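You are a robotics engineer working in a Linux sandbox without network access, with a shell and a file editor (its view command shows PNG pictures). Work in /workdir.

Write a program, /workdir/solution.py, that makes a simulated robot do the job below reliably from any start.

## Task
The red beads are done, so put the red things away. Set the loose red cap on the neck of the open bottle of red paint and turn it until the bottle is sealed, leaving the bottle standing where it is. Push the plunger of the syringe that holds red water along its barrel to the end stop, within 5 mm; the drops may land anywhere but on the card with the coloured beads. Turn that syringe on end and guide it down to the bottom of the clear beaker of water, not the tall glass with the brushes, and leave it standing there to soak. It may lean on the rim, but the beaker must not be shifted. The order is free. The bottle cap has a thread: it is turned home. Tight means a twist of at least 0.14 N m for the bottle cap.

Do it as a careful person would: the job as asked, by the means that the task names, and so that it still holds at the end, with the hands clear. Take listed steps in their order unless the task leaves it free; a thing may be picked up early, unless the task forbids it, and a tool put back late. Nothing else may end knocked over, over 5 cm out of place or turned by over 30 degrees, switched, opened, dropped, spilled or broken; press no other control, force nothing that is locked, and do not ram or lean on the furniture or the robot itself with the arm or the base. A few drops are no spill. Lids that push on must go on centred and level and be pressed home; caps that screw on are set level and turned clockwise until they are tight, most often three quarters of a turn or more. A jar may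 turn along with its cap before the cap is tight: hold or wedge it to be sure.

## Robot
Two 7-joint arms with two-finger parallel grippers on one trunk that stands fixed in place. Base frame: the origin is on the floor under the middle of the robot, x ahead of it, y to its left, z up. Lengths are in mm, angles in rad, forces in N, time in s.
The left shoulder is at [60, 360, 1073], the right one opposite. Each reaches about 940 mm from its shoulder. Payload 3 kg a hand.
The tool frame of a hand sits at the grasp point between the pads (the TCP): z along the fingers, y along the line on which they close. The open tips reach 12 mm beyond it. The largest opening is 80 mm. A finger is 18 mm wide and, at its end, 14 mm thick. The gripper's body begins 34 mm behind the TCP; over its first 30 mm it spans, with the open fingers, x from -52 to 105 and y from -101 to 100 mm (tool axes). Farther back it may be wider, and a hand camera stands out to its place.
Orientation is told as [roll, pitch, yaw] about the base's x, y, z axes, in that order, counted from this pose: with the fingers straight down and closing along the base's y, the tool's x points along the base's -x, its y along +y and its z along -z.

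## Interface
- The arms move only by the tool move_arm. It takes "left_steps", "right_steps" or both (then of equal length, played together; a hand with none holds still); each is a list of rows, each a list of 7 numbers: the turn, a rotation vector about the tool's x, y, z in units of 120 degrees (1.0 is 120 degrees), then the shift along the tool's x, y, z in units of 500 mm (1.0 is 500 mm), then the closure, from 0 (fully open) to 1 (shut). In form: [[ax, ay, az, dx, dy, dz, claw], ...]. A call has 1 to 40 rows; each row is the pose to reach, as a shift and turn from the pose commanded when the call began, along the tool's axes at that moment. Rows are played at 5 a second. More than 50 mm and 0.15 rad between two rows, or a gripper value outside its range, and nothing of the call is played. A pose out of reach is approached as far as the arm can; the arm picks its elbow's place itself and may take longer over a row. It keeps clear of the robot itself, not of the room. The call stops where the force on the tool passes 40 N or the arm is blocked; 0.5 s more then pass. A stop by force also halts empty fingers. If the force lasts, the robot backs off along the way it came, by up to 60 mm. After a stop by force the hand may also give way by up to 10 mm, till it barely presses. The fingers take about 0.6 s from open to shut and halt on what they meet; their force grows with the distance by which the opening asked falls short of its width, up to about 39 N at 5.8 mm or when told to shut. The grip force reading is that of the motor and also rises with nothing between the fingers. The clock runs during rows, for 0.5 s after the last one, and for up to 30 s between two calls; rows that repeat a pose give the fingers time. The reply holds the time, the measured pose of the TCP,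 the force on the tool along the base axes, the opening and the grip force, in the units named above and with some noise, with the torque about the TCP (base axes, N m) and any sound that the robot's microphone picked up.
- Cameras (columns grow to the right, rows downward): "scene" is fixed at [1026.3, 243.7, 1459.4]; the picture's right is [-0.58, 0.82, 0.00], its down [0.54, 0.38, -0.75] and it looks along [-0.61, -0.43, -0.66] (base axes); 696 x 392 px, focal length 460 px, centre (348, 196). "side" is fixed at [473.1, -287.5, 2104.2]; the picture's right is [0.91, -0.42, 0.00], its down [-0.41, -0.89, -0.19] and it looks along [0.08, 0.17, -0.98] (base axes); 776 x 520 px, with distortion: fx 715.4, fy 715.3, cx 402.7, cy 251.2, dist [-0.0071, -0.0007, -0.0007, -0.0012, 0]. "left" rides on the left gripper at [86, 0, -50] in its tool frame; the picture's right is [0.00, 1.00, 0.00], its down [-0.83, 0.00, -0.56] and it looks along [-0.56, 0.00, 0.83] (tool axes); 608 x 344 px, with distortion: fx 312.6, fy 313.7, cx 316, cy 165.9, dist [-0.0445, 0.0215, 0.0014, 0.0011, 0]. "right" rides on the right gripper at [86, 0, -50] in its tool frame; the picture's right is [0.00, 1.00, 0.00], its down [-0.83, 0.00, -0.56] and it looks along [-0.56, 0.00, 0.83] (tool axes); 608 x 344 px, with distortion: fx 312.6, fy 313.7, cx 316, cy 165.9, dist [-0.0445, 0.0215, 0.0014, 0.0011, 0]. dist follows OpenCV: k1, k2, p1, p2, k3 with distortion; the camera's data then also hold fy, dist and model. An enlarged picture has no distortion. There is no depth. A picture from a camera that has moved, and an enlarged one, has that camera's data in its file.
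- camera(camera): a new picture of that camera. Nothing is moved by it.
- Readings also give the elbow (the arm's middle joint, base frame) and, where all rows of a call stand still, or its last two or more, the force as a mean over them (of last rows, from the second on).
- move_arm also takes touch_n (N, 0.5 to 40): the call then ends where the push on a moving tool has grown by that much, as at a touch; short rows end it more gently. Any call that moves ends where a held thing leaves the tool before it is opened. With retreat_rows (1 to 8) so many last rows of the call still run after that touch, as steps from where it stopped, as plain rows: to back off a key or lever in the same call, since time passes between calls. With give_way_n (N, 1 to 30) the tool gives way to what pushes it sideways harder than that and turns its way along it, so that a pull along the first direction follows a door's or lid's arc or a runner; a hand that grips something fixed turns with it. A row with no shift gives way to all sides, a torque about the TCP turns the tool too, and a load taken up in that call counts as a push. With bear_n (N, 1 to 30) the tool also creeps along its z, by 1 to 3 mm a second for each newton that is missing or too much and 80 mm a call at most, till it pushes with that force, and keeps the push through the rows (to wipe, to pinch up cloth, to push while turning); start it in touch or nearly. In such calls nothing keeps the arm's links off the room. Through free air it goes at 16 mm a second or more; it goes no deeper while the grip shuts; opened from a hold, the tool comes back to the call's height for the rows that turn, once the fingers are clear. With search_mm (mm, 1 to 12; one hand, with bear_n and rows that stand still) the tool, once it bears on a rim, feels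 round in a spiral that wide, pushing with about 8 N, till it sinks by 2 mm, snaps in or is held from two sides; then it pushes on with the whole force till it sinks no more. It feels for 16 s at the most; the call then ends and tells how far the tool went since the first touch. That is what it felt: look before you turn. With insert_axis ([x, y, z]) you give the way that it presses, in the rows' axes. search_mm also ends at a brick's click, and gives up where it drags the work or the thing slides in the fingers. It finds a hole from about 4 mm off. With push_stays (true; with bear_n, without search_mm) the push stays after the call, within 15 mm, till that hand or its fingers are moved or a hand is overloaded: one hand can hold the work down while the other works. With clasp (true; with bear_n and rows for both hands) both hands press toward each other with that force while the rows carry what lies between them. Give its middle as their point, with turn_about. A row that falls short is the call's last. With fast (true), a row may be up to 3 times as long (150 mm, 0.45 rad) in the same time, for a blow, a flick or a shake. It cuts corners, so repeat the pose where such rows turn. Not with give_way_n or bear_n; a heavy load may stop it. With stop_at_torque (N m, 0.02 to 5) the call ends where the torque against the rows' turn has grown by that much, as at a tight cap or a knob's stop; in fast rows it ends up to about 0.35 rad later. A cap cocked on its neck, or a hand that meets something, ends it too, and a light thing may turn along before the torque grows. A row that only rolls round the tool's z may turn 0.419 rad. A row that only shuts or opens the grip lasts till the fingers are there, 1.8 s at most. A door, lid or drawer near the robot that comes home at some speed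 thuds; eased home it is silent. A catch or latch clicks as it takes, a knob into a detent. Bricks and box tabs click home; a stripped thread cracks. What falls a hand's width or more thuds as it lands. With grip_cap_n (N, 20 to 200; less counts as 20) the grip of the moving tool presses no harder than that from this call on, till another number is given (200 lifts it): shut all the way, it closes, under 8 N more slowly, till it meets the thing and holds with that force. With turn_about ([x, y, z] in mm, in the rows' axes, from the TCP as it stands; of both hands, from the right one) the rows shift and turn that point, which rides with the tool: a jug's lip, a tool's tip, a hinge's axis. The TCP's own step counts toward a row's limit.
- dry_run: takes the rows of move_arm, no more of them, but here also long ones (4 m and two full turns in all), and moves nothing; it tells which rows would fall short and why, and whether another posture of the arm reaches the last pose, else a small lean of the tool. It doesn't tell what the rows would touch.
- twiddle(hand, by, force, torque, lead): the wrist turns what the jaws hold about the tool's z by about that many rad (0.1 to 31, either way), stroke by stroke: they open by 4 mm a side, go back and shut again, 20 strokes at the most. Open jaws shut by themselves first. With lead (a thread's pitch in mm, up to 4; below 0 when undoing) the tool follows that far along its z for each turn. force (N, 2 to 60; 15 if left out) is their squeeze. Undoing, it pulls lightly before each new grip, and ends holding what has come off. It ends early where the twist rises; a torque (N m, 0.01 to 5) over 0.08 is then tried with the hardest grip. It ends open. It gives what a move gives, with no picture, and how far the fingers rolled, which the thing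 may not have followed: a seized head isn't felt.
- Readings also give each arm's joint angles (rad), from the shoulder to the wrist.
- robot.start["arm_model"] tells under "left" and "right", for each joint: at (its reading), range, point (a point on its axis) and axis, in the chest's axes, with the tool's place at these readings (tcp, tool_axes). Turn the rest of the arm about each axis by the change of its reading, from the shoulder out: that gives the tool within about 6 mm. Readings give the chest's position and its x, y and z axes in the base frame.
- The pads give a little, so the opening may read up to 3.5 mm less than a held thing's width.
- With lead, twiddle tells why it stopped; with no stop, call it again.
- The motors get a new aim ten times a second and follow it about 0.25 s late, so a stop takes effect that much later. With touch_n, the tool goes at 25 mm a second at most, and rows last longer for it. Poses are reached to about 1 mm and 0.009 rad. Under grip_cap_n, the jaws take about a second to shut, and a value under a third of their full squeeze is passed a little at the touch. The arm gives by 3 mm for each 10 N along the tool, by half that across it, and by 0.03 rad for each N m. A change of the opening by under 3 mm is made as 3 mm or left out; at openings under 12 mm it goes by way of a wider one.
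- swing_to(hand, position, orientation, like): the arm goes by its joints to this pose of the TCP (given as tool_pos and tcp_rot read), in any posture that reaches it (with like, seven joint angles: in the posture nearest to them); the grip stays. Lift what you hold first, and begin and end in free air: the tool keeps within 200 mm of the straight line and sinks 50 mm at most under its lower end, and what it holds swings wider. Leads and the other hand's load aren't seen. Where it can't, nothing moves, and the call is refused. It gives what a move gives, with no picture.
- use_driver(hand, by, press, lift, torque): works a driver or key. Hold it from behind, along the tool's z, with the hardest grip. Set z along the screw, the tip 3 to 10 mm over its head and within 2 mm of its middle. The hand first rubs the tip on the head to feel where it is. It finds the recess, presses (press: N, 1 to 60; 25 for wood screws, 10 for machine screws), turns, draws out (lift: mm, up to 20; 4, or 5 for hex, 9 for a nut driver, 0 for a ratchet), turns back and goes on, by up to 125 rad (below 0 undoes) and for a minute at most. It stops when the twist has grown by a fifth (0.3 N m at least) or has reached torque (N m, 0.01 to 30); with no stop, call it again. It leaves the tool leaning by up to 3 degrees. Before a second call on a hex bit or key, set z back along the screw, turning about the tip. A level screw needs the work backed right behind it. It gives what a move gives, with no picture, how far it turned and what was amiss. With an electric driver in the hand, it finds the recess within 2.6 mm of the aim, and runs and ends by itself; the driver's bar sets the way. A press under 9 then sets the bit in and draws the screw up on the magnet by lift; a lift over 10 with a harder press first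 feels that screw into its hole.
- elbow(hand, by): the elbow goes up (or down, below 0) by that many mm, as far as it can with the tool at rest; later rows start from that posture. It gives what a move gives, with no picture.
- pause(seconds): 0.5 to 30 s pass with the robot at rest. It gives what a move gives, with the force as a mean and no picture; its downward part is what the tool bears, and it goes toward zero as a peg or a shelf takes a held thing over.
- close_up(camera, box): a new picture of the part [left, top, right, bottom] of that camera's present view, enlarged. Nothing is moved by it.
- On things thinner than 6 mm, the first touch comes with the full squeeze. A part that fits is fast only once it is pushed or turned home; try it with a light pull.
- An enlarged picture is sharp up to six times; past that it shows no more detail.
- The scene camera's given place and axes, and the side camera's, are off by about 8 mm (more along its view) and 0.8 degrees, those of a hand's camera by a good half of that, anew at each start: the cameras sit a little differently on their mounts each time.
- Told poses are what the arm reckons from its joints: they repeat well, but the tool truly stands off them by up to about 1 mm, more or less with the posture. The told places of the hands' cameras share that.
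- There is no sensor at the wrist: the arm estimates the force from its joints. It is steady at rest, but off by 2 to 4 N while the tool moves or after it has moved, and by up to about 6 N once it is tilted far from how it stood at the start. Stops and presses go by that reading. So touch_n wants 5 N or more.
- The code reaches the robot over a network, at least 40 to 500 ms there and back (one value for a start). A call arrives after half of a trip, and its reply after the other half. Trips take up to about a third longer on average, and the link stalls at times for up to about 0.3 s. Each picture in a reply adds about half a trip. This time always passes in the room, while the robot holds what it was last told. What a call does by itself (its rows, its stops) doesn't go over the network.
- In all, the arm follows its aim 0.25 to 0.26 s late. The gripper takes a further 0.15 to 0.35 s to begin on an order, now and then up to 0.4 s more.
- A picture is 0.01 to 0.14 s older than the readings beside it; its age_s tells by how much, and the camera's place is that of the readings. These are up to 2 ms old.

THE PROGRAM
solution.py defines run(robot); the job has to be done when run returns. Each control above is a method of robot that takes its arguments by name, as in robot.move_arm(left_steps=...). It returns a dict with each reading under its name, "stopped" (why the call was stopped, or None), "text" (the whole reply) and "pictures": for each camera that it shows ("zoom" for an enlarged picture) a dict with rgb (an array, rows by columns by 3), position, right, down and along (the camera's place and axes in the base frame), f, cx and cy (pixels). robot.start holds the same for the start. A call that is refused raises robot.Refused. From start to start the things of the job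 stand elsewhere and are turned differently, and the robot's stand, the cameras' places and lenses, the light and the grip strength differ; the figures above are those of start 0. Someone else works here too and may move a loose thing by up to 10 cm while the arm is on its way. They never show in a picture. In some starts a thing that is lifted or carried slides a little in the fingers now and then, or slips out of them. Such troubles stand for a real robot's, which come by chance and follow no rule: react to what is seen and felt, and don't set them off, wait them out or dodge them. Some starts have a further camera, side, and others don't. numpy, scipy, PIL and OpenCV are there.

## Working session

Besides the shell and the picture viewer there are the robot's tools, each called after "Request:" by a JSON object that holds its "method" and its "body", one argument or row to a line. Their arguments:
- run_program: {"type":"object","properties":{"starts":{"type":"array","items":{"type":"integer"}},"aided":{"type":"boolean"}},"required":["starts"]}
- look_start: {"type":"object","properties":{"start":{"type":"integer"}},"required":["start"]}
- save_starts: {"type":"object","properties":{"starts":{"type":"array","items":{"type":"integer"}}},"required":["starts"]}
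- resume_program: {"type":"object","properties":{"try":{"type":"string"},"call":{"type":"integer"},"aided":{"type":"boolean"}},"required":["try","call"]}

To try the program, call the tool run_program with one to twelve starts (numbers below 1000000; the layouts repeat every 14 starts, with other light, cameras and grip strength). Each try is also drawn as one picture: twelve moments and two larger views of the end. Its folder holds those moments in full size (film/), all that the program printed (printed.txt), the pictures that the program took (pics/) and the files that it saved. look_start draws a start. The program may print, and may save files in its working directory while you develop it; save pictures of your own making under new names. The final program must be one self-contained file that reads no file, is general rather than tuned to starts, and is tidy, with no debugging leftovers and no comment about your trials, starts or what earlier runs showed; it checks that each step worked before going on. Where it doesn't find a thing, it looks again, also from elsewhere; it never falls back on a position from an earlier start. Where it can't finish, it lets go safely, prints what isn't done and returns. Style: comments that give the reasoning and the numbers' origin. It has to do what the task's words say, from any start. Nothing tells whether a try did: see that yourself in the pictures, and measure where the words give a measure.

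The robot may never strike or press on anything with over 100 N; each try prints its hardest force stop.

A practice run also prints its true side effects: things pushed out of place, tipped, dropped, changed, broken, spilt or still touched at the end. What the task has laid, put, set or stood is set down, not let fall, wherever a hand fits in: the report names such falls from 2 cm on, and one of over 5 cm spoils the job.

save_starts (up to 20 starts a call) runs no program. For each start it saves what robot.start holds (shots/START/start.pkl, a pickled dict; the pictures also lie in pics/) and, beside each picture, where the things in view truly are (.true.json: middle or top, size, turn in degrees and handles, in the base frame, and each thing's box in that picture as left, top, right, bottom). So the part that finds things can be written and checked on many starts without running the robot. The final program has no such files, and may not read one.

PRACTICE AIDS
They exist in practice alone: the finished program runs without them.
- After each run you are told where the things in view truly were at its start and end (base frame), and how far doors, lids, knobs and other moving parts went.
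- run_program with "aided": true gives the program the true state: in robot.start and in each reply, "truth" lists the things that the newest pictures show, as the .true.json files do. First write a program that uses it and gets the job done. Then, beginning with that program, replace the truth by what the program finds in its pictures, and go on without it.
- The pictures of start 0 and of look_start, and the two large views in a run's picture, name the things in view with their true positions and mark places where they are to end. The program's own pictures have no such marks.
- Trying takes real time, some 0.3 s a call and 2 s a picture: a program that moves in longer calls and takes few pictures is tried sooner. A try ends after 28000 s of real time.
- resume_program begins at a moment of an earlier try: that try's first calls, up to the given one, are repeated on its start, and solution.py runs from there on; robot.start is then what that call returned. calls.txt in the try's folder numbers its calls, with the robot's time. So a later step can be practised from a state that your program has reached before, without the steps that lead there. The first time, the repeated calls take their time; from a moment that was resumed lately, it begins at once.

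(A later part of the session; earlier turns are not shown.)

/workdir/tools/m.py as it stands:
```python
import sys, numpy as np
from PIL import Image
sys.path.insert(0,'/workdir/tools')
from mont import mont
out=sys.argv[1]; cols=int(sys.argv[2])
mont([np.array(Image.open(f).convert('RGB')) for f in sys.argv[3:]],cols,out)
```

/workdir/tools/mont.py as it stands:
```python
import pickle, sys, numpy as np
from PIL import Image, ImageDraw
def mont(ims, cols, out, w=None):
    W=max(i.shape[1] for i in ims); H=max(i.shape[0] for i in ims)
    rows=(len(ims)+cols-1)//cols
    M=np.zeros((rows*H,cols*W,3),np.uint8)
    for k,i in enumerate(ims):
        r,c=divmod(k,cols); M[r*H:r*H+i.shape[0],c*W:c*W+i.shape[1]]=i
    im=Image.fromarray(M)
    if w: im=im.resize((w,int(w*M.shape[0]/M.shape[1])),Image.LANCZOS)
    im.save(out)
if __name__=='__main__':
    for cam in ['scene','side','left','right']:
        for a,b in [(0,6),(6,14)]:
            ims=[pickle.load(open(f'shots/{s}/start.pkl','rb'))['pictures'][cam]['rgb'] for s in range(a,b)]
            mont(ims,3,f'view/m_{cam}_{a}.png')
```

```bash
cd /workdir && python3 - <<'E'
import json,glob,pickle
seen={}
for k in (0,):
    S=pickle.load(open(f'runs/010_start{k}/shots.pkl','rb'))
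    print(list(S[-1]['truth']))
E
ls runs/009_start0; head -c 1500 runs/009_start0/calls.txt; grep -rh "allow" runs/003_start0/ --include=*.txt | head -3; python3 tools/m.py view/a.png 2 shots/0/pics/000_scene.png shots/5/pics/000_scene.png shots/0/pics/000_side.png
```

```text
['bottle of red watercolour', 'blue-hub syringe plunger', 'blue-hub syringe', 'lab beaker', 'bottle cap', 'green-hub syringe plunger', 'green-hub syringe', 'yellow-hub syringe', 'needle guard', 'yellow-hub syringe plunger', 'innermost cup of the lying stack', 'blank scalloped card', 'stacked paper cup', 'scalloped card', 'sponge']
calls.txt
film
film.png
pics
printed.txt
solution.py
1 2.2 s move_arm
2 5.5 s move_arm
3 7.1 s move_arm
4 10.4 s move_arm
5 11.4 s move_arm
6 12.7 s move_arm
7 12.8 s camera
8 14.8 s move_arm
9 16.8 s move_arm
10 17.9 s move_arm
11 18.0 s camera
12 20.1 s move_arm
13 20.3 s camera
14 21.6 s move_arm
15 21.8 s camera
16 22.0 s camera
17 24.3 s move_arm
18 25.4 s move_arm
19 26.4 s move_arm
20 27.5 s move_arm
21 28.5 s move_arm
22 29.6 s move_arm
23 30.6 s move_arm
24 31.6 s move_arm
25 32.7 s move_arm
26 33.8 s move_arm
27 34.8 s move_arm
28 35.9 s move_arm
29 36.0 s camera
30 36.2 s camera
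31 37.4 s move_arm
32 37.5 s camera
33 38.8 s move_arm
34 41.1 s move_arm
35 41.3 s camera
36 42.6 s move_arm
37 42.8 s camera
38 43.0 s camera
39 44.3 s move_arm
40 44.5 s camera
41 45.8 s move_arm
42 48.6 s move_arm
43 48.8 s camera
44 50.9 s move_arm
45 51.1 s camera
46 53.4 s move_arm
47 53.5 s camera
48 56.2 s move_arm
49 56.4 s camera
50 57.7 s move_arm
51 57.8 s camera
52 60.6 s move_arm
53 60.7 s camera
54 62.9 s move_arm
55 63.0 s camera
56 66.7 s pause
57 66.9 s camera
58 67.1 s close_up
```

View /workdir/view/a.png

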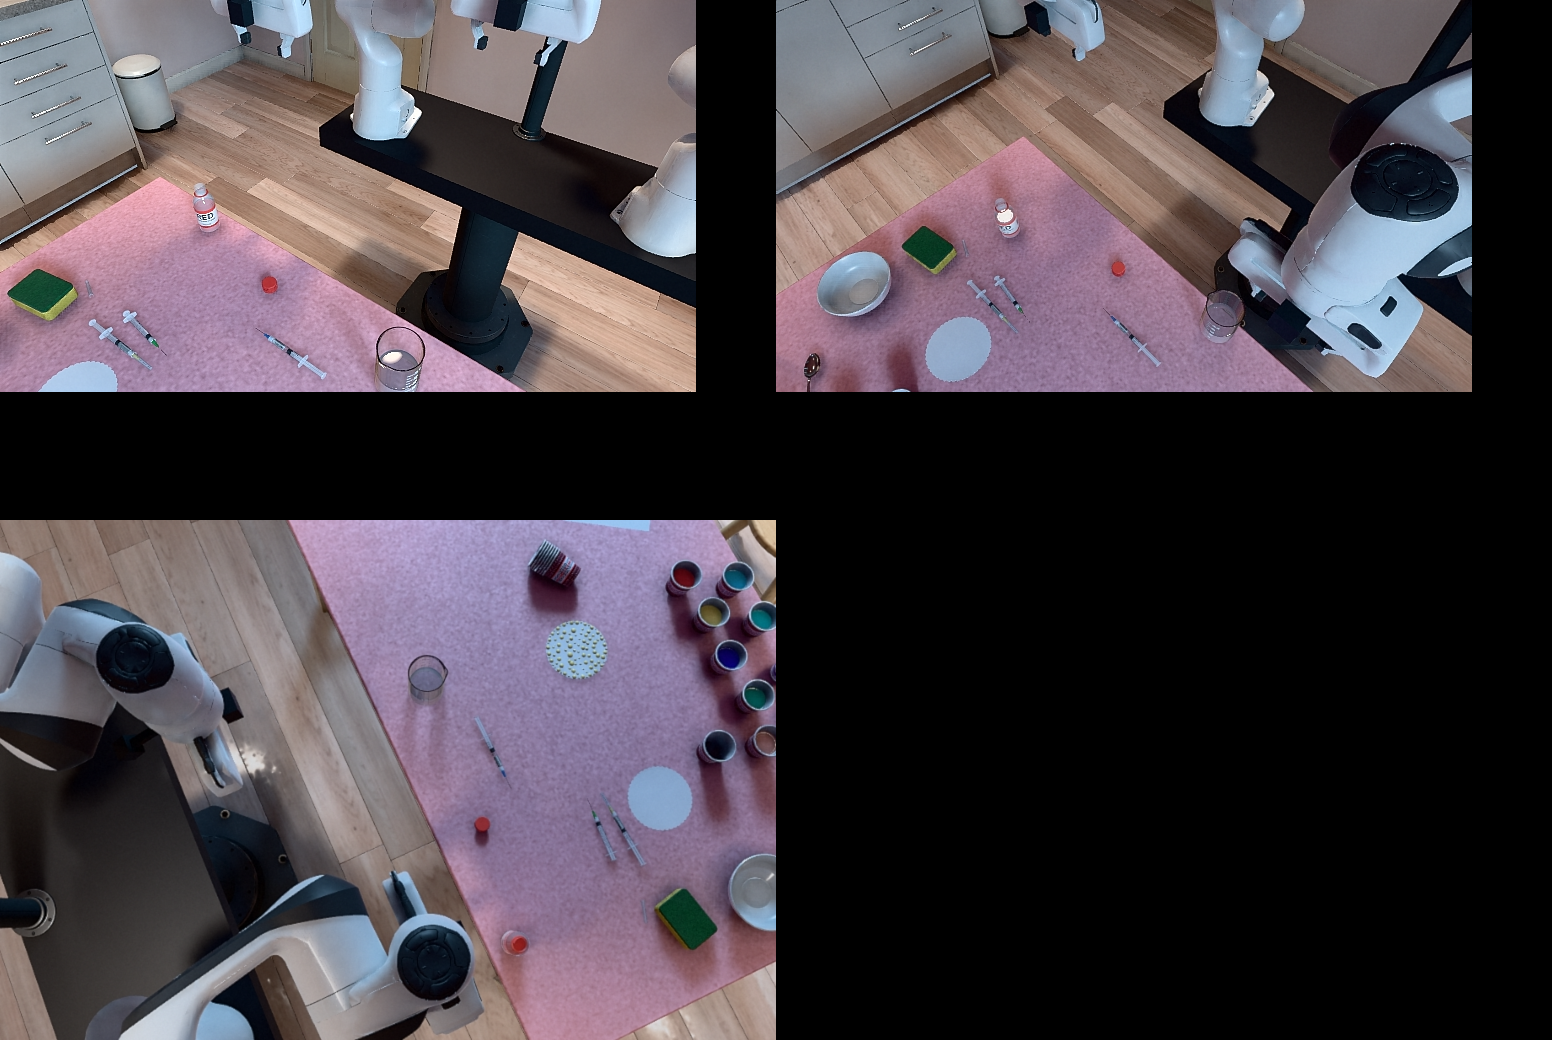

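```bash
cd /workdir && cat > src/a_view.py <<'E'
"""Put the red things away: cap the paint bottle, empty the syringe, stand it in the beaker.

Everything is found with the two hand cameras, which first calibrate themselves on the
texture of the table's felt. Each thing is looked at again just before it is touched,
and each step is checked by a picture, the grip width or the force before the next one.
Lengths are in mm, angles in rad, forces in N; places are in the robot's base frame.
"""
import math
from functools import cached_property

import cv2
import numpy as np
from scipy.optimize import least_squares
from scipy.spatial.transform import Rotation

UP = np.array([0.0, 0.0, 1.0])

# Sizes of the things, measured in calibrated pictures.
CAP_RADIUS, CAP_HEIGHT = 14.0, 16.0
BOTTLE_RADIUS, BOTTLE_HEIGHT = 21.0, 110.0
BEAKER_RADIUS, BEAKER_HEIGHT, BEAKER_FLOOR = 35.0, 95.0, 4.0
# Stations along the syringe, counted from the needle's tip, and its axis' height as it lies.
HUB_FRONT, HUB_BACK, BARREL_FRONT, FLANGE = 24.5, 37.0, 45.5, 111.0
HUB = (HUB_FRONT + HUB_BACK) / 2
BARREL_RADIUS, AXIS_HEIGHT = 4.75, 5.5


# ------------------------------------------------------------------ geometry and pictures

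def vec(*numbers):
    return np.array(numbers, float)


def heading(angle):
    return vec(math.cos(angle), math.sin(angle), 0)


def turn(rotation_vector):
    return Rotation.from_rotvec(rotation_vector).as_matrix()


def apart(a, b):
    """Distance of two places as seen from above."""
    return math.hypot(a[0] - b[0], a[1] - b[1])


def arc(radius, z, half_angle, count, middle=0.0):
    a = middle + np.linspace(-half_angle, half_angle, count)
    return np.stack([radius * np.cos(a), radius * np.sin(a), np.full(count, z)], 1)


def level_grid(centre, half, step):
    """Level lattice of places round a centre; `half` is one half-width or (x, y)."""
    half_x, half_y = np.broadcast_to(half, 2)
    x, y = np.meshgrid(np.arange(-half_x, half_x + step / 2, step),
                       np.arange(-half_y, half_y + step / 2, step), indexing="ij")
    return centre + np.stack([x, y, np.zeros_like(x)], -1)


def sample(image, pixels):
    """Values of a float image at sub-pixel places (..., 2); NaN outside it."""
    flat = np.nan_to_num(pixels.reshape(-1, 2), nan=-9.0).astype(np.float32)
    rows = len(flat) // 1024 + 1            # cv2.remap takes no side over 32767
    values = cv2.remap(image, np.resize(flat, (rows, 1024, 2)), None, cv2.INTER_LINEAR,
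                       borderValue=(np.nan,) * 4)
    return values.reshape(rows * 1024, -1)[:len(flat)].reshape(pixels.shape[:-1] + image.shape[2:])


def mean_seen(values, share=0.7):
    """Mean over the last axis; NaN where less than that share of it was in the picture."""
    seen = np.isfinite(values)
    mean = np.where(seen, values, 0).sum(-1) / np.maximum(seen.sum(-1), 1)
    return np.where(seen.mean(-1) >= share, mean, np.nan)


def ramp(values, low, high):
    return np.clip((values - low) / (high - low), 0, 1)


class View:
    """A hand camera's picture. `mount` corrects the told place: shift and turn, camera axes."""

    FINGER_LINE = 0.26      # the fingertips begin this far (tangent) below the optical axis

    def __init__(self, picture, mount):
        self.rgb = np.asarray(picture["rgb"], np.float32)
        self.focal = vec(picture["f"], picture.get("fy", picture["f"]))
        self.centre = vec(picture["cx"], picture["cy"])
        self.dist = np.asarray(picture.get("dist", np.zeros(5)), float)
        told = np.column_stack([picture["right"], picture["down"], picture["along"]])
        self.told = np.asarray(picture["position"], float), Rotation.from_matrix(told).as_matrix()
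        self.remount(mount)

    def remount(self, mount):
        self.position = self.told[0] + self.told[1] @ mount[:3]
        self.axes = self.told[1] @ turn(mount[3:])

    def project(self, points, in_hand=False):
        """Pixels of points; NaN where the fingers may hide them, unless `in_hand`."""
        p = (points - self.position) @ self.axes
        depth = np.where(p[..., 2] > 1, p[..., 2], np.nan)
        x, y = p[..., 0] / depth, p[..., 1] / depth
        r2 = x * x + y * y
        # Far outside the picture the lens polynomial would fold back into it.
        r2 = np.where((r2 < 3) & (in_hand | (y < self.FINGER_LINE)), r2, np.nan)
        k1, k2, p1, p2, k3 = self.dist
        gain = 1 + r2 * (k1 + r2 * (k2 + r2 * k3))
        bent = np.stack([x * gain + 2 * p1 * x * y + p2 * (r2 + 2 * x * x),
                         y * gain + p1 * (r2 + 2 * y * y) + 2 * p2 * x * y], -1)
        return bent * self.focal + self.centre

    def at(self, image, points, in_hand=False):
        return sample(image, self.project(points, in_hand))

    def rays(self, pixels):
        """Directions of pixels in the camera's own axes."""
        bent = ((np.asarray(pixels, float) - self.centre) / self.focal).reshape(-1, 1, 2)
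        flat = cv2.undistortPoints(bent, np.eye(3), self.dist).reshape(-1, 2)
        return np.column_stack([flat, np.ones(len(flat))])

    def on_level(self, rays, z):
        d = rays @ self.axes.T
        return self.position + d * ((z - self.position[2]) / d[:, 2])[:, None]

    def around(self, feet, pattern):
        """A round thing's pattern (towards the camera, sideways, up) set on each of `feet`."""
        towards = (self.position - feet) * vec(1, 1, 0)
        towards /= np.linalg.norm(towards, axis=-1, keepdims=True) + 1e-9
        frame = np.stack([towards, np.cross(UP, towards), np.broadcast_to(UP, towards.shape)], -2)
        return feet[..., None, :] + pattern @ frame

    # Colours are taken as ratios, so that they hardly change with the light.
    @cached_property
    def red(self):
        """Red plastic 0.5 to 0.7; the felt under 0.3, its shadows up to 0.45."""
        return (self.rgb[..., 0] - self.rgb[..., 1:].max(-1)) / (self.rgb[..., 0] + 20)

    @cached_property
    def pink(self):
        """The felt 0.05 to 0.2; white, grey and clear things about 0.15 less."""
        return (self.rgb[..., 0] - self.rgb[..., 1]) / (self.rgb[..., :2].sum(-1) + 20)

    @cached_property
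    def blue(self):
        """The blue hub 0.3 to 0.6; all else, the other hubs too, under 0.2."""
        red, green, blue = np.moveaxis(self.rgb, -1, 0)
        return np.where(blue > green, blue - red, 0) / (blue + red + 20)

    @cached_property
    def light(self):
        return np.log(self.rgb.mean(-1) + 8)

    @cached_property
    def dark_line(self):
        """How much darker than both sides a thin line is, a pixel wider than the line."""
        depth = cv2.morphologyEx(self.light, cv2.MORPH_BLACKHAT, np.ones((9, 9), np.uint8))
        return cv2.GaussianBlur(cv2.dilate(depth, np.ones((2, 2), np.uint8)), (0, 0), 0.7)


E
cat > src/b_find.py <<'E'
# ------------------------------------------------------------------ finding the things

def cap_outline(margin):
    """The outline of a standing cap: its top's far half and its foot's near half."""
    radius = CAP_RADIUS + margin
    return np.vstack([arc(radius, CAP_HEIGHT, 1.5, 11, math.pi), arc(radius, 0, 1.5, 11)])


def cap_score(view, feet):
    """Red within the cap's outline and not beyond it."""
    inside = np.vstack([cap_outline(-2.5)[::2], arc(5, CAP_HEIGHT, 2.4, 4)])
    red = [mean_seen(ramp(view.at(view.red, view.around(feet, pattern)), 0.38, 0.55))
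           for pattern in (inside, cap_outline(3.5)[::2])]
    return red[0] - red[1]


def cap_edge(view, feet):
    inside, outside = (view.at(view.red, view.around(feet, cap_outline(m))) for m in (-0.8, 0.8))
    return mean_seen(np.clip(inside - outside, -0.25, 0.25))


def bottle_score(view, feet):
    """The red collar, and the white label (z 21 to 54) between its two red bands."""
    def red(radius, z, half_angle):
        return view.at(view.red, view.around(feet, arc(radius, z, half_angle, 7)))

    collar = red(12.6, 94.5, 1.9)
    collar = collar - (red(8.5, 95.5, 1.9) + red(17, 94, 1.9)) / 2
    label = red(BOTTLE_RADIUS, 38, 0.8)
    cues = (collar, red(BOTTLE_RADIUS, 59, 0.8) - label, red(BOTTLE_RADIUS, 17, 0.8) - label)
    collar, upper, lower = (mean_seen(np.clip(cue / 0.3, -1, 1)) for cue in cues)
    return 0.45 * collar + 0.35 * upper + 0.2 * lower


def collar_edge(view, feet):
    """The near half of the collar's two edges; the far half is behind the neck."""
    def step(radius, z, half_angle):
        inner, outer = (view.at(view.red, view.around(feet, arc(radius + m, z, half_angle, 25)))
                        for m in (-0.5, 0.5))
        return mean_seen(np.clip(inner - outer, -0.2, 0.2))

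    return step(14, 93.7, 1.7) - step(11, 95.7, 1.2)


def beaker_score(view, feet):
    """The beaker's rim, which shows as a thin dark ring; the rest of it is hardly seen."""
    def dark(radius):
        ring = arc(radius, BEAKER_HEIGHT, math.pi * 19 / 20, 20)
        return mean_seen(ramp(view.at(view.dark_line, feet[..., None, :] + ring), 0.1, 0.45))

    return dark(BEAKER_RADIUS) - dark(BEAKER_RADIUS - 7)


def best_place(views, score, centre, half, step):
    """The place on a level lattice that the views agree on best, and its score."""
    grid = level_grid(centre, half, step).reshape(-1, 3)
    total, count = np.zeros(len(grid)), np.zeros(len(grid))
    for view in views:
        shown = np.flatnonzero(np.isfinite(view.at(view.red, grid + 30 * UP))
                               | np.isfinite(view.at(view.red, grid + 90 * UP)) | (step < 1))
        scores = score(view, grid[shown])
        total[shown] += np.nan_to_num(scores)
        count[shown] += np.isfinite(scores)
    # What few of many views show counts for a little less.
    mean = total / np.maximum(count + 1 - count / len(views), 1)
    return grid[mean.argmax()], mean.max()


def syringe_score(view, hubs, angles):
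    """A blue hub with a pale, clear barrel behind it; `angles` point to the needle."""
    ahead = np.stack([np.cos(angles), np.sin(angles), np.zeros_like(angles)], -1)[..., None, :]

    def along(image, stations, aside=0.0):
        points = hubs[..., None, :] + (HUB - stations)[:, None] * ahead
        return view.at(image, points + aside * np.cross(UP, ahead))

    barrel = np.arange(BARREL_FRONT + 2, FLANGE, 4.0)
    felt = np.minimum(along(view.pink, barrel, -7.5), along(view.pink, barrel, 7.5))
    pale = sum(along(view.pink, barrel, aside) for aside in (-2.5, 0, 2.5)) / 3
    hub = sum(along(view.blue, vec(28, 30.5, 33, 35.5), aside) for aside in (-1, 1)) / 2
    beyond = along(view.blue, vec(19, 22, 40, 42))
    return (mean_seen(np.clip((felt - pale) / 0.12, -1, 1)).clip(0)
            * ((mean_seen(hub) - mean_seen(beyond)) / 0.3).clip(0)) ** 0.5


def find_syringe(views, table):
    """Hub, direction of the needle and score of the best match to the lying syringe.

    The red water does not show through the printed barrel. Of the three syringes the one
    that holds it has a blue hub, so every blue spot is tried as that hub.
    """
    best = (None, None, 0.0)
    for view in views:
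        count, _, stats, middles = cv2.connectedComponentsWithStats((view.blue > 0.22).astype(np.uint8))
        spots = [k for k in range(1, count) if stats[k, cv2.CC_STAT_AREA] >= 4]
        for hub in view.on_level(view.rays(middles[spots]), table + AXIS_HEIGHT) if spots else []:
            angle = 0.0
            for half, step, swing, count in ((0, 1, math.pi, 121), (3, 1, 0.06, 7), (1, 0.25, 0.03, 9)):
                hubs = level_grid(hub, half, step).reshape(-1, 1, 3)
                angles = angle + np.linspace(-swing, swing, count)[None]
                scores = np.nan_to_num(syringe_score(view, hubs, angles))
                i, j = np.unravel_index(scores.argmax(), scores.shape)
                hub, angle = hubs[i, 0], angles[0, j]
            if scores.max() > best[2]:
                best = (hub, angle, scores.max())
    return best


E
cat > dev/t_det.py <<'E'
import pickle,sys,time,warnings
exec(open('src/a_view.py').read()); exec(open('src/b_find.py').read())
np.set_printoptions(precision=2,suppress=True,linewidth=200)
cal=pickle.load(open('dev/cal.pkl','rb'))
N=dict(cap='bottle cap',bottle='bottle of red watercolour',beaker='lab beaker',syr='blue-hub syringe')
def false_best(V,score,c,true):
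    def sc(v,f):
        s=score(v,f); return np.where(np.hypot(*(f-true)[:,:2].T)<20,np.nan,s)
    return best_place(V,sc,c,(270,560),2.5)
for k in [0,1,2,3,4,5,6,7,8,9,10,12]:
    S=pickle.load(open(f'runs/010_start{k}/shots.pkl','rb')); T=S[-1]['truth']
    for s in S: s['v']=View(s['pic'],cal[k,s['h']][:6])
    V=[s['v'] for s in S if s['tag']=='survey']; tb=cal[k,'right'][6]
    line=f'{k:2d}'
    for n,sc in(('cap',cap_score),('bottle',bottle_score),('beaker',beaker_score)):
        t=vec(*T[N[n]]['centre'][:2],tb); t0=time.time()
        p,s=best_place(V,sc,vec(700,-40,tb),(270,560),2.5); dt=time.time()-t0
        q,f=false_best(V,sc,vec(700,-40,tb),t)
        line+=f' | {n} {(p-t)[:2]} {s:.2f} false {f:.2f} {dt:.1f}s'
    t0=time.time(); hub,a,s=find_syringe(V,tb); t=vec(*T[N['syr']]['centre'])-vec(0,56-HUB,0)
    print(line,'| syr',(hub-t)[:2],round(math.degrees(a)+90,1),round(s,2),round(time.time()-t0,1))
E
python3 dev/t_det.py
```

```text
 0 | cap [ 0.  -2.5] 0.61 false 0.10 0.9s | bottle [ 1.5 -0.5] 0.74 false 0.28 1.2s | beaker [-3.  0.] 0.72 false 0.18 1.1s | syr [-0.83  0.38] -2.3 0.98 1.0
 1 | cap [0. 0.] 0.70 false 0.14 0.8s | bottle [1.5 0.5] 0.72 false 0.30 1.0s | beaker [2.5 2.5] 0.81 false 0.16 1.1s | syr [0.27 0.09] -1.6 1.01 1.5
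 2 | cap [0. 0.] 0.80 false 0.13 0.8s | bottle [1.  1.5] 0.70 false 0.28 1.1s | beaker [1. 2.] 0.59 false 0.16 1.0s | syr [-0.48  2.05] -0.7 1.19 1.2
 3 | cap [-2.5  0. ] 0.74 false 0.13 0.7s | bottle [0.  0.5] 0.73 false 0.30 1.1s | beaker [-2. -2.] 0.74 false 0.18 1.0s | syr [-1.21  1.88] -1.6 1.11 1.3
 4 | cap [ 0.  -2.5] 0.66 false 0.13 0.7s | bottle [0.  0.5] 0.72 false 0.27 0.9s | beaker [0.5 0. ] 0.66 false 0.22 0.9s | syr [0.65 0.2 ] -2.3 0.77 1.1
 5 | cap [0. 0.] 0.77 false 0.18 0.7s | bottle [-4.  3.] 0.61 false 0.30 1.0s | beaker [-0.5  2. ] 0.74 false 0.20 1.0s | syr [-0.69  2.5 ] -1.9 1.13 1.0
 6 | cap [-2.5  0. ] 0.65 false 0.19 0.8s | bottle [0.  0.5] 0.70 false 0.30 1.1s | beaker [-1.5  0. ] 0.68 false 0.20 0.9s | syr [-2.03  1.96] -2.3 1.07 0.9
 7 | cap [0. 0.] 0.71 false 0.12 0.7s | bottle [-0.5  0.5] 0.77 false 0.28 1.0s | beaker [2.5 1. ] 0.80 false 0.25 0.9s | syr [-0.07  2.6 ] -0.7 0.9 0.8
 8 | cap [0. 0.] 0.81 false 0.12 0.7s | bottle [-1.  -0.5] 0.83 false 0.29 0.9s | beaker [ 2.5 -0.5] 0.81 false 0.17 0.9s | syr [-0.01  0.74] -1.1 1.22 1.1
 9 | cap [ 0.  -2.5] 0.71 false 0.21 0.7s | bottle [ 0. -1.] 0.73 false 0.33 1.0s | beaker [-1.  -0.5] 0.71 false 0.19 1.0s | syr [-0.6   0.32] -1.6 1.05 1.1
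10 | cap [0. 0.] 0.81 false 0.12 0.7s | bottle [0.5 1. ] 0.53 false 0.34 1.0s | beaker [2.5 4. ] 0.72 false 0.17 1.0s | syr [-0.33  1.55] -1.6 1.22 1.1
12 | cap [0. 0.] 0.83 false 0.14 0.7s | bottle [0.  2.5] 0.81 false 0.30 1.0s | beaker [-1.   1.5] 0.74 false 0.19 1.0s | syr [0.74 2.27] -1.1 1.23 1.7
```

```bash
cd /workdir && cat > dev/t_det2.py <<'E'
import pickle,sys,time,warnings
exec(open('src/a_view.py').read()); exec(open('src/b_find.py').read())
np.set_printoptions(precision=2,suppress=True,linewidth=200)
cal=pickle.load(open('dev/cal.pkl','rb'))
N=dict(cap='bottle cap',bottle='bottle of red watercolour',beaker='lab beaker',syr='blue-hub syringe')
SC=dict(cap=cap_score,bottle=bottle_score,beaker=beaker_score)
tr={n:[] for n in N}; fa={n:[] for n in N}
for k in [0,1,2,3,4,5,6,7,8,9,10,12]:
    S=pickle.load(open(f'runs/010_start{k}/shots.pkl','rb')); T=S[-1]['truth']; line=f'{k:2d}'
    for i,s in enumerate(S):
        v=View(s['pic'],cal[k,s['h']][:6]); tb=cal[k,s['h']][6]
        if not s['tag'].endswith('z'):
            for n,score in SC.items():
                t=vec(*T[N[n]]['centre'][:2],tb)
                p,sc=best_place([v],score,t,8,1.01)
                if sc>0: tr[n].append((round(sc,2),k,i))
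                def f(v,g): return np.where(np.hypot(*(g-t)[:,:2].T)<20,np.nan,score(v,g))
                p,sc=best_place([v],f,vec(700,-40,tb),(270,560),2.5); fa[n].append((round(sc,2),k,i,p[:2].tolist()))
            t=vec(*T[N['syr']]['centre'])-vec(0,56-HUB,0)
            hub,a,sc=find_syringe([v],tb)
            if hub is not None: (tr if apart(hub,t)<8 else fa)['syr'].append((round(sc,2),k,i))
        if s['tag'] in('cap','capz'):
            t=vec(*T[N['cap']]['centre'][:2],tb); p,_=best_place([v],cap_edge,t,3,0.1); line+=f" {s['tag']} {(p-t)[:2]} {_:.2f}"
        if s['tag'] in('bottlez',):
            t=vec(*T[N['bottle']]['centre'][:2],tb); p,_=best_place([v],collar_edge,t,3,0.1); line+=f" {s['tag']} {(p-t)[:2]} {_:.2f}"
        if s['tag'].startswith('syringe'):
            t=vec(*T[N['syr']]['centre'])-vec(0,56-HUB,0); hub,a,sc=find_syringe([v],tb)
            if hub is not None: line+=f" {s['tag']} {(hub-t)[:2]} {math.degrees(a)+90:.1f} {sc:.2f}"
    print(line)
for n in N:
    print(n,'true',[(float(a),*b) for a,*b in sorted(tr[n])[:12]],np.percentile([x[0] for x in tr[n]],[10,25,50]))
    print('   false',[(float(a),*b) for a,*b in sorted(fa[n])[::-1][:6]])
E
python3 dev/t_det2.py
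```

```text
 0 cap [ 0.2 -1. ] 0.23 capz [ 0.4 -0.9] 0.25 bottlez [-0.5 -0.6] 0.34 bottlez [ 1.5 -0.1] 0.37 syringe [1.2  1.33] -0.3 1.39 syringez [0.8  2.02] -0.4 1.43
 1 cap [ 0.4 -0.6] 0.23 capz [ 0.8 -0.4] 0.25 bottlez [ 0.2 -0.3] 0.33 bottlez [ 0.2 -0.3] 0.37 syringe [0.07 1.74] -1.1 1.32 syringez [-0.07  2.32] -1.1 1.40
 2 cap [-0.4  0.1] 0.24 capz [-0.3  0.3] 0.25 bottlez [-1.   0.9] 0.33 bottlez [0.7 0.8] 0.38 syringe [0.47 1.8 ] 0.9 1.40 syringez [0.18 2.02] 0.0 1.48
 3 cap [-1.1 -0.2] 0.23 capz [-0.5 -0.1] 0.25 bottlez [-1.3  0. ] 0.34 bottlez [0.4 0. ] 0.38 syringe [-0.4   1.75] -1.1 1.27 syringez [-0.81  1.18] -1.1 1.43
 4 cap [-0.6 -0.7] 0.22 capz [-0.3 -0.5] 0.25 bottlez [-0.6 -0.2] 0.32 bottlez [ 0.5 -0.2] 0.37 syringe [-0.28 51.91] 0.0 0.64 syringez [ 0.98 51.5 ] 0.7 0.69
 5 cap [-0.1  0.1] 0.24 capz [0.1 0.3] 0.25 bottlez [-0.6  0.6] 0.36 bottlez [-0.5 -0.2] 0.38 syringe [-1.1   2.61] -0.7 1.40 syringez [-1.15  2.73] -1.1 1.43
 6 cap [-0.6 -0.8] 0.23 capz [-0.2 -0.5] 0.24 bottlez [-0.8 -0.3] 0.33 bottlez [0.  0.7] 0.37 syringe [0.14 1.77] -0.4 1.41 syringez [0.06 2.04] -0.7 1.46
 7 cap [-0.3 -0.9] 0.23 capz [ 0.1 -0.7] 0.25 bottlez [-0.3 -0.8] 0.33 bottlez [0.5 0.1] 0.36 syringe [0.22 0.77] -1.1 1.33 syringez [0.4  0.88] -1.1 1.40
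 8 cap [-0.4  0.3] 0.24 capz [0.2 0.3] 0.25 bottlez [-0.5  0.3] 0.34 bottlez [ 0.3 -0.2] 0.38 syringe [-0.32 -0.58] -0.7 1.46 syringez [-0.39 -0.05] -1.1 1.49
 9 cap [-0.3 -0.6] 0.23 capz [ 0.  -0.9] 0.25 bottlez [-0.7 -0.6] 0.35 bottlez [ 0.4 -0.6] 0.38 syringe [ 0.4  51.03] -0.4 0.78 syringez [0.14 2.36] -1.6 1.31
10 cap [0.1 0. ] 0.24 capz [0.6 0.1] 0.25 bottlez [0.  0.3] 0.33 bottlez [0.1 0.1] 0.37 syringe [0.15 1.39] 0.4 1.37 syringez [-0.05  1.94] 0.0 1.45
12 cap [0.5 0.8] 0.23 capz [1.1 1. ] 0.24 bottlez [0.4 0.5] 0.35 bottlez [0.7 0. ] 0.37 syringe [0.42 2.83] -0.3 1.38 syringez [0.16 2.64] -1.6 1.43
cap true [(0.29, 12, 5), (0.33, 0, 13), (0.33, 3, 13), (0.34, 0, 3), (0.36, 6, 3), (0.44, 4, 3), (0.45, 9, 15), (0.47, 10, 5), (0.51, 3, 0), (0.51, 7, 3), (0.56, 10, 0), (0.61, 5, 0)] [0.51 0.76 0.93]
   false [(0.71, 9, 9, [655.0, -302.5]), (0.58, 0, 13, [655.0, -222.5]), (0.57, 10, 13, [867.5, -157.5]), (0.55, 9, 5, [670.0, -305.0]), (0.55, 3, 9, [535.0, -365.0]), (0.53, 1, 9, [542.5, -90.0])]
bottle true [(0.18, 0, 7), (0.18, 9, 11), (0.42, 2, 10), (0.52, 9, 9), (0.79, 1, 9), (0.8, 1, 1), (0.82, 9, 3), (0.82, 9, 5), (0.85, 4, 13), (0.86, 8, 3), (0.86, 10, 5), (0.87, 7, 13)] [0.82 0.92 0.96]
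   false [(0.64, 10, 5, [815.0, -480.0]), (0.62, 9, 5, [815.0, -527.5]), (0.6, 6, 5, [827.5, -430.0]), (0.58, 5, 3, [960.0, -287.5]), (0.57, 12, 5, [815.0, -527.5]), (0.56, 9, 3, [802.5, -390.0])]
beaker true [(0.77, 0, 1), (0.85, 7, 6), (0.86, 0, 8), (0.88, 6, 2), (0.88, 12, 1), (0.89, 0, 0), (0.89, 5, 1), (0.9, 6, 6), (0.91, 1, 6), (0.91, 2, 4), (0.91, 3, 0), (0.91, 8, 0)] [0.89 0.92 0.96]
   false [(0.56, 10, 2, [812.5, 42.5]), (0.53, 12, 17, [787.5, -97.5]), (0.49, 10, 17, [792.5, -47.5]), (0.49, 7, 2, [850.0, 80.0]), (0.47, 4, 2, [872.5, 95.0]), (0.46, 4, 10, [902.5, 160.0])]
syr true [(0.1, 4, 7), (0.14, 4, 9), (0.37, 2, 0), (0.4, 0, 0), (0.43, 6, 0), (0.46, 0, 1), (0.46, 7, 1), (0.47, 8, 0), (0.51, 1, 1), (0.53, 6, 1), (0.54, 9, 0), (0.56, 3, 0)] [0.55 0.71 0.94]
   false [(0.8, 10, 13), (0.78, 10, 15), (0.78, 9, 17), (0.76, 5, 15), (0.74, 12, 13), (0.74, 12, 2)]
```

```bash
cd /workdir && cat dev/e3.py; tail -n 30 runs/007_start1/printed.txt | cut -c1-260; grep -h "allow" -r runs/00[2-8]*/printed.txt | head -2 | cut -c1-400
```

```text
def run(robot):
    e=Ex(robot); h='right'; e.claw={'left':0,'right':1}
    def rep(tag):
        T=e.truth(); L=e.last
        print(f"{tag:8s} t={L['time']} p={L['right_tool_pos']} r={L['right_tcp_rot']} F={L['right_force']} T={L['right_wrist_torque']} bot={T[BOT]['centre'][:2]},{T[BOT]['yaw']},tilt{T[BOT]['tilt']},{T[BOT]['foot_top_z'][1]} rel={(151-T[CAP]['yaw']+T[BOT]['yaw'])%360}",e.extra()[:60])
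    def mv(d,a=0,n=1,hold=0,**kw):
        R=e.pose(h)[1]; d=R.T@np.array(d,float)
        rows=[[0,0,a*k/n/2.0944,*(d*k/n/500),e.claw[h]] for k in range(1,n+1)]
        e.last=robot.move_arm(right_steps=rows+[rows[-1]]*hold,**kw)
    e.grip(h,0.5); c=A(*e.truth()[CAP]['centre'])
    e.go(h,[c[0],c[1],875.5],down(2.5),ang=0.14); e.go(h,[c[0],c[1],875.5],down(2.5)); rep('open')
    F0=A(*e.last['right_force'])
    e.grip(h,1); rep('grip'); p0=e.pose(h)[0]
    for k in range(8):
        F=A(*e.last['right_force'])-F0
        dz=-min(3,0.3*(32-F[2]))
        mv([0.1*F[0],0.1*F[1],dz]); rep('press')
    for k in range(14):
        F=A(*e.last['right_force'])-F0
        mv([0.1*F[0],0.1*F[1],-0.3*(32-F[2])],0.15,n=2); rep('turn')
    mv([0,0,9]); rep('ease'); e.grip(h,0.5); rep('open')
68.8 yaw=-68.4 TL=0.13 TR=0.12 FL=[0.1, -0.4, 1.3] cap=84.0 bot=176.0 rel=243.0 z=51.0 
70.2 yaw=-70.0 TL=-0.08 TR=0.18 FL=[0.3, -0.2, 1.2] cap=83.0 bot=176.0 rel=244.0 z=51.0 
71.6 yaw=-71.4 TL=-0.15 TR=0.09 FL=[-0.7, -0.1, 0.9] cap=81.0 bot=176.0 rel=246.0 z=51.0 
73.1 yaw=-72.8 TL=-0.09 TR=0.19 FL=[-0.9, -0.4, 1.0] cap=80.0 bot=176.0 rel=247.0 z=51.0 
74.5 yaw=-74.1 TL=-0.05 TR=0.22 FL=[-0.6, -0.1, 0.9] cap=79.0 bot=176.0 rel=248.0 z=51.0 
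75.9 yaw=-75.7 TL=-0.01 TR=0.21 FL=[-0.5, 0.1, 1.4] cap=77.0 bot=176.0 rel=250.0 z=51.0 
77.3 yaw=-77.0 TL=-0.08 TR=0.21 FL=[-0.3, 0.3, 1.3] cap=76.0 bot=176.0 rel=251.0 z=51.0 
78.8 yaw=-78.3 TL=-0.12 TR=0.21 FL=[-0.1, -0.2, 1.1] cap=75.0 bot=176.0 rel=252.0 z=51.0 
80.2 yaw=-79.5 TL=-0.14 TR=0.2 FL=[-0.6, -0.1, 0.9] cap=73.0 bot=176.0 rel=254.0 z=51.0 
81.6 yaw=-81.2 TL=-0.02 TR=0.15 FL=[-0.6, -0.1, 0.5] cap=72.0 bot=176.0 rel=255.0 z=51.0 
83.1 yaw=-82.4 TL=-0.12 TR=0.17 FL=[-0.5, -0.6, 0.6] cap=70.0 bot=176.0 rel=257.0 z=51.0 
84.5 yaw=-84.2 TL=-0.14 TR=0.23 FL=[-0.2, -0.1, 0.3] cap=69.0 bot=176.0 rel=258.0 z=51.0 
85.9 yaw=-85.3 TL=-0.32 TR=0.22 FL=[-0.6, -0.6, 0.5] cap=68.0 bot=176.0 rel=259.0 z=51.0 
87.4 yaw=-86.9 TL=-0.37 TR=0.2 FL=[0.0, -0.2, -0.1] cap=66.0 bot=176.0 rel=261.0 z=51.0 
88.8 yaw=-88.0 TL=-0.33 TR=0.21 FL=[-0.2, -0.3, 0.1] cap=65.0 bot=176.0 rel=262.0 z=51.0 
90.2 yaw=-89.6 TL=-0.39 TR=0.2 FL=[-0.5, -0.4, 0.1] cap=63.0 bot=176.0 rel=264.0 z=51.0 
91.7 yaw=-90.9 TL=-0.42 TR=0.23 FL=[-0.1, 0.0, 0.2] cap=62.0 bot=176.0 rel=265.0 z=51.0 
93.1 yaw=-92.4 TL=-0.27 TR=0.27 FL=[-0.3, -0.2, 0.0] cap=61.0 bot=176.0 rel=266.0 z=51.0 
94.5 yaw=-93.9 TL=-0.22 TR=0.26 FL=[-0.1, 0.1, 0.5] cap=59.0 bot=176.0 rel=268.0 z=51.0 
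96.0 yaw=-95.1 TL=-0.26 TR=0.26 FL=[-0.5, -0.9, -0.8] cap=58.0 bot=176.0 rel=269.0 z=51.0 
97.4 yaw=-96.3 TL=-0.42 TR=0.39 FL=[0.3, -1.0, 0.4] cap=57.0 bot=176.0 rel=270.0 z=51.0 
98.8 yaw=-97.7 TL=-0.50 TR=0.51 FL=[0.2, -1.0, 0.6] cap=55.0 bot=174.0 rel=270.0 z=51.0 
100.3 yaw=-99.0 TL=-0.53 TR=0.52 FL=[0.6, -0.5, 0.7] cap=54.0 bot=173.0 rel=270.0 z=51.0 
101.7 yaw=-100.8 TL=-0.47 TR=0.51 FL=[0.8, -1.1, 0.6] cap=52.0 bot=171.0 rel=270.0 z=51.0 
103.1 yaw=-102.3 TL=-0.36 TR=0.38 FL=[0.3, -0.7, 0.5] cap=51.0 bot=170.0 rel=270.0 z=51.0 
104.6 yaw=-103.9 TL=-0.40 TR=0.33 FL=[0.6, -1.2, 0.6] cap=49.0 bot=168.0 rel=270.0 z=51.0 
106.0 yaw=-105.3 TL=-0.33 TR=0.37 FL=[0.1, -0.1, 1.0] cap=48.0 bot=167.0 rel=270.0 z=51.0 
107.4 yaw=-106.2 TL=-0.45 TR=0.5 FL=[0.3, -0.4, 0.3] cap=47.0 bot=166.0 rel=270.0 z=51.0 
108.9 yaw=-107.5 TL=-0.69 TR=0.64 FL=[-0.2, 0.3, 1.3] cap=46.0 bot=165.0 rel=270.0 z=51.0 
110.3 yaw=-108.7 TL=-0.74 TR=0.71 FL=[0.6, -0.2, 0.5] cap=45.0 bot=165.0 rel=271.0 z=51.0 
left joints allow a turn about the tool's z of: [4.887, -2.967]
dict_keys(['stopped', 'text', 'time', 'left_tool_pos', 'left_tcp_rot', 'left_force', 'left_wrist_torque', 'left_grip_width', 'left_grip_force', 'left_joint angles', 'left_elbow', 'right_tool_pos', 'right_tcp_rot', 'right_force', 'right_wrist_torque', 'right_grip_width', 'right_grip_force', 'right_joint angles', 'right_elbow', "left joints allow a turn about the tool's z of", 'chest position', 'che
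```

```bash
cd /workdir && python3 - <<'E'
import pickle
s=pickle.load(open('shots/0/start.pkl','rb'))
for h in('left','right'):
    m=s['arm_model'][h]; print(type(m), m.keys() if isinstance(m,dict) else len(m))
    j=m['joints'] if 'joints' in m else m
    print(j[-1])
E
grep -ho "stopped[^|]*" runs/00[3-9]*/printed.txt | sort | uniq -c | sort -rn | head; grep -h "|" runs/009_start0/printed.txt | cut -d']' -f6- | sort | uniq -c | sort -rn | head -5 | cut -c1-300; grep -h "touch" runs/009_start0/printed.txt | cut -c1-400; grep -n "right pos" runs/010_start10/printed.txt | tail -6 | cut -c1-330; grep short runs/010_start10/printed.txt | cut -c1-200
```

```text
<class 'dict'> dict_keys(['at', 'range', 'point', 'axis', 'slides', 'tcp', 'tool_axes'])
      2 stopped in row 7 (right hand): the force on the tool changed by as much as was asked; the commanded pose now lies on the row's line, as far along as the tool got
      2 stopped in row 13 (right hand): the force on the tool changed by as much as was asked; the commanded pose now lies on the row's line, as far along as the tool got
      2 stopped in row 10 (left hand): the force on the tool changed by as much as was asked; the commanded pose now lies on the row's line, as far along as the tool got
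      1 stopped in row 3 (right hand): the torque grew by the amount asked; the commanded pose is now the measured one
      1 stopped in row 11 (right hand): the force on the tool changed by as much as was asked; the commanded pose now lies on the row's line, as far along as the tool got
10:t=12.7 right pos=[649.6, -250.4, 1020.3] rot=[0.007, 0.398, 0.005] F=[0.6, 0.5, -0.1] T=[-0.14, 0.02, -0.13] w=79.9 gf=0.1 q=[0.127, 0.45, 0.04, 1.529, 0.052, 1.553, 0.154] 
14:t=14.9 right pos=[570.4, -199.4, 938.1] rot=[-0.004, -0.003, -0.005] F=[0.4, -0.4, 0.4] T=[-0.15, 0.03, -0.14] w=79.9 gf=0.1 q=[0.229, 0.145, 0.077, 2.26, -0.024, 0.735, 0.328] 
16:t=18.1 right pos=[836.5, -149.9, 928.3] rot=[0.002, 0.002, 0.002] F=[0.3, -0.5, -0.6] T=[-0.06, 0.0, -0.09] w=79.9 gf=0.0 q=[0.25, 1.229, 0.049, 0.468, -0.045, 1.447, 0.271] 
17:t=23.2 right pos=[837.4, -152.6, 915.4] rot=[0.005, 0.002, 2.798] F=[1.0, -0.2, 0.5] T=[-0.18, 0.1, -0.02] w=79.9 gf=0.0 q=[0.187, 1.199, 0.227, 0.567, -0.218, 1.389, -2.487] 
18:t=24.7 right pos=[834.1, -150.9, 950.7] rot=[-0.002, -0.002, 2.805] F=[0.7, 0.4, -1.1] T=[-0.18, 0.02, 0.02] w=79.9 gf=0.1 q=[0.194, 1.178, 0.229, 0.513, -0.209, 1.461, -2.499] 
20:t=27.4 right pos=[652.6, -74.8, 929.4] rot=[-0.004, 0.0, 1.564] F=[0.7, 0.4, 0.2] T=[-0.24, 0.09, -0.03] w=79.9 gf=0.1 q=[0.34, 0.485, 0.12, 1.773, -0.073, 0.885, -1.07] 
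{'stopped': None, 'text': 'right hand would fall short: row 3 (row 3: joint 2, 7 at its end (1 is at the shoulder); short by 0.0 mm and 1.571 rad; another posture of the arm reaches the last pose)', '
   !! short by 3.0 
   !! short by 2.9 Traceback (most recent call last):
  File "<stdin>", line 6, in <module>
KeyError: -1
```

```bash
cd /workdir && python3 - <<'E'
import pickle
s=pickle.load(open('shots/0/start.pkl','rb'))
for h in('left','right'):
    m=s['arm_model'][h]; print(m['at'],m['range'],m['axis'][-1],m['point'][1])
E
python3 - <<'E'
import re
p='/workdir/src/a_view.py'; s=open(p).read()
s=s.replace('''    def __init__(self, picture, mount):
        self.rgb = np.asarray(picture["rgb"], np.float32)
        self.focal = vec(picture["f"], picture.get("fy", picture["f"]))
        self.centre = vec(picture["cx"], picture["cy"])
''','''    def __init__(self, picture, mount, in_hand=False):
        self.rgb = np.asarray(picture["rgb"], np.float32)
        self.lowest = math.inf if in_hand else self.FINGER_LINE
        self.focal = vec(picture["f"], picture.get("fy", picture["f"]))
        self.centre = vec(picture["cx"], picture["cy"])
''')
s=s.replace('''    def project(self, points, in_hand=False):
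        """Pixels of points; NaN where the fingers may hide them, unless `in_hand`."""''','''    def project(self, points):
        """Pixels of points; NaN where the fingers may hide them, unless the view is `in_hand`."""''')
s=s.replace("(in_hand | (y < self.FINGER_LINE))","(y < self.lowest)")
s=s.replace('''    def at(self, image, points, in_hand=False):
        return sample(image, self.project(points, in_hand))''','''    def at(self, image, points):
        return sample(image, self.project(points))''')
s=s.replace('''        """The blue hub 0.3 to 0.6; all else, the other hubs too, under 0.2."""''','''        """The blue hub 0.25 to 0.5; all else, the other hubs too, under 0.2."""''')
s=s.replace("/ (blue + red + 20)","/ (blue + red + 70)")
s=s.replace('''HUB_FRONT, HUB_BACK, BARREL_FRONT, FLANGE = 24.5, 37.0, 45.5, 111.0
HUB = (HUB_FRONT + HUB_BACK) / 2
''','''HUB, BARREL_FRONT, FLANGE, THUMB_REST = 32.5, 45.5, 111.0, 123.5
PLUNGER_TRAVEL = 53.0
''')
open(p,'w').write(s)
p='/workdir/src/b_find.py'; s=open(p).read()
s=s.replace("vec(28, 30.5, 33, 35.5)","HUB + vec(-3.5, -1, 1, 3.5)").replace("vec(19, 22, 40, 42)","HUB + vec(-11, -8.5, 8.5, 11)").replace("view.blue > 0.22","view.blue > 0.16").replace("mean_seen(beyond)) / 0.3)","mean_seen(beyond)) / 0.25)")
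open(p,'w').write(s)
E
cd /workdir; python3 dev/t_det2.py | sed 's/.*\(syringe .*\)/\1/' | cut -c1-330
```

```text
[0.68853, -0.44017, 0.1494, 2.26718, 0.0665, 1.31092, 0.80617] [[-2.86234, 2.86234], [-1.72788, 1.72788], [-2.86234, 2.86234], [0.10472, 3.03687], [-2.86234, 2.86234], [-0.57596, 3.12414], [-3.64774, 2.07694]] [0.0006, 0.0006, 1.0] [60.0, 360.0, 0.0]
[0.03159, -0.43808, 0.01257, 2.35986, 0.00454, 1.21876, 0.04102] [[-2.86234, 2.86234], [-1.72788, 1.72788], [-2.86234, 2.86234], [0.10472, 3.03687], [-2.86234, 2.86234], [-0.57596, 3.12414], [-3.64774, 2.07694]] [0.0011, -0.0011, -1.0] [60.0, -360.0, 0.0]
syringe [ 0.97 -0.44] -0.7 1.30 syringez [ 0.82 -1.18] 0.4 1.34
syringe [-0.13 -0.12] -1.1 1.24 syringez [ 0.  -0.7] -0.7 1.33
syringe [ 0.19 -0.7 ] -1.1 1.35 syringez [ 0.17 -1.19] -1.1 1.41
syringe [-0.55 -0.16] -0.9 1.20 syringez [-0.77 -0.06] -1.6 1.32
syringe [ 0.26 50.09] 0.3 0.55 syringez [ 1.07 50.86] 0.9 0.60
syringe [-0.99 -0.08] -1.6 1.29 syringez [-0.81 -0.1 ] -1.1 1.33
syringe [ 0.18 -0.99] -1.1 1.34 syringez [ 0.1  -0.77] -1.1 1.38
syringe [ 0.29 -1.42] -1.6 1.25 syringez [ 0.46 -1.66] -1.1 1.31
syringe [-0.23 -1.7 ] -1.1 1.42 syringez [-0.41 -0.51] -1.1 1.44
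syringe [0.26 2.26] -0.7 0.88 syringez [0.25 0.55] -0.7 1.30
syringe [0.18 0.  ] 0.0 1.29 syringez [-0.01 -0.79] 0.0 1.35
syringe [0.53 0.51] -1.1 1.29 syringez [-0.05  0.36] -2.0 1.30
cap true [(0.29, 12, 5), (0.33, 0, 13), (0.33, 3, 13), (0.34, 0, 3), (0.36, 6, 3), (0.44, 4, 3), (0.45, 9, 15), (0.47, 10, 5), (0.51, 3, 0), (0.51, 7, 3), (0.56, 10, 0), (0.61, 5, 0)] [0.51 0.76 0.93]
   false [(0.71, 9, 9, [655.0, -302.5]), (0.58, 0, 13, [655.0, -222.5]), (0.57, 10, 13, [867.5, -157.5]), (0.55, 9, 5, [670.0, -305.0]), (0.55, 3, 9, [535.0, -365.0]), (0.53, 1, 9, [542.5, -90.0])]
bottle true [(0.18, 0, 7), (0.18, 9, 11), (0.42, 2, 10), (0.52, 9, 9), (0.79, 1, 9), (0.8, 1, 1), (0.82, 9, 3), (0.82, 9, 5), (0.85, 4, 13), (0.86, 8, 3), (0.86, 10, 5), (0.87, 7, 13)] [0.82 0.92 0.96]
   false [(0.64, 10, 5, [815.0, -480.0]), (0.62, 9, 5, [815.0, -527.5]), (0.6, 6, 5, [827.5, -430.0]), (0.58, 5, 3, [960.0, -287.5]), (0.57, 12, 5, [815.0, -527.5]), (0.56, 9, 3, [802.5, -390.0])]
beaker true [(0.77, 0, 1), (0.85, 7, 6), (0.86, 0, 8), (0.88, 6, 2), (0.88, 12, 1), (0.89, 0, 0), (0.89, 5, 1), (0.9, 6, 6), (0.91, 1, 6), (0.91, 2, 4), (0.91, 3, 0), (0.91, 8, 0)] [0.89 0.92 0.96]
   false [(0.56, 10, 2, [812.5, 42.5]), (0.53, 12, 17, [787.5, -97.5]), (0.49, 10, 17, [792.5, -47.5]), (0.49, 7, 2, [850.0, 80.0]), (0.47, 4, 2, [872.5, 95.0]), (0.46, 4, 10, [902.5, 160.0])]
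syr true [(0.1, 4, 7), (0.14, 4, 9), (0.38, 0, 0), (0.38, 2, 0), (0.4, 6, 0), (0.42, 7, 1), (0.43, 0, 1), (0.44, 8, 0), (0.48, 6, 1), (0.49, 1, 1), (0.5, 9, 0), (0.51, 0, 4)] [0.5  0.66 0.87]
   false [(0.73, 12, 2), (0.72, 10, 15), (0.67, 9, 15), (0.67, 1, 2), (0.63, 8, 2), (0.62, 2, 2)]
```

```bash
cd /workdir && cat > dev/t_det3.py <<'E'
import pickle,sys
sys.path.insert(0,'tools')
from mont import mont
exec(open('src/a_view.py').read()); exec(open('src/b_find.py').read())
cal=pickle.load(open('dev/cal.pkl','rb')); ims=[]
g=lambda m,a,b: cv2.applyColorMap(np.clip((np.nan_to_num(m)-a)/(b-a)*255,0,255).astype(np.uint8),cv2.COLORMAP_TURBO)[...,::-1]
for k,i in [(12,2),(10,15),(9,15),(4,17),(0,17)]:
    s=pickle.load(open(f'runs/010_start{k}/shots.pkl','rb'))[i]; p=cal[k,s['h']]
    v=View(s['pic'],p[:6]); hub,a,sc=find_syringe([v],p[6]); print(hub,a,sc)
    im=s['pic']['rgb'].copy(); u=v.project(np.array([hub,hub-80*heading(a)])); u=np.nan_to_num(u).astype(int)
    cv2.circle(im,tuple(map(int,u[0])),12,(0,255,0),1); cv2.circle(im,tuple(map(int,u[1])),6,(255,255,0),1)
    ims+=[im,g(v.blue,0,0.5)]
mont(ims,2,'view/a.png')
E
python3 dev/t_det3.py
```

```text
[990.36047359 138.41257456 765.76344393] 0.06 0.7256628546778099
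[ 803.49013929 -245.13825177  765.64274859] 1.630656204354726 0.7231587286874904
[ 648.34025923 -127.53830819  766.21556959] -1.5982963267948966 0.6689629590939469
[750.26273463 -29.41495132 765.25572511] -1.5657963267948964 0.552781478676748
[ 750.96859192 -129.94378569  767.2121314 ] -1.5832963267948965 1.3010889774255805
```

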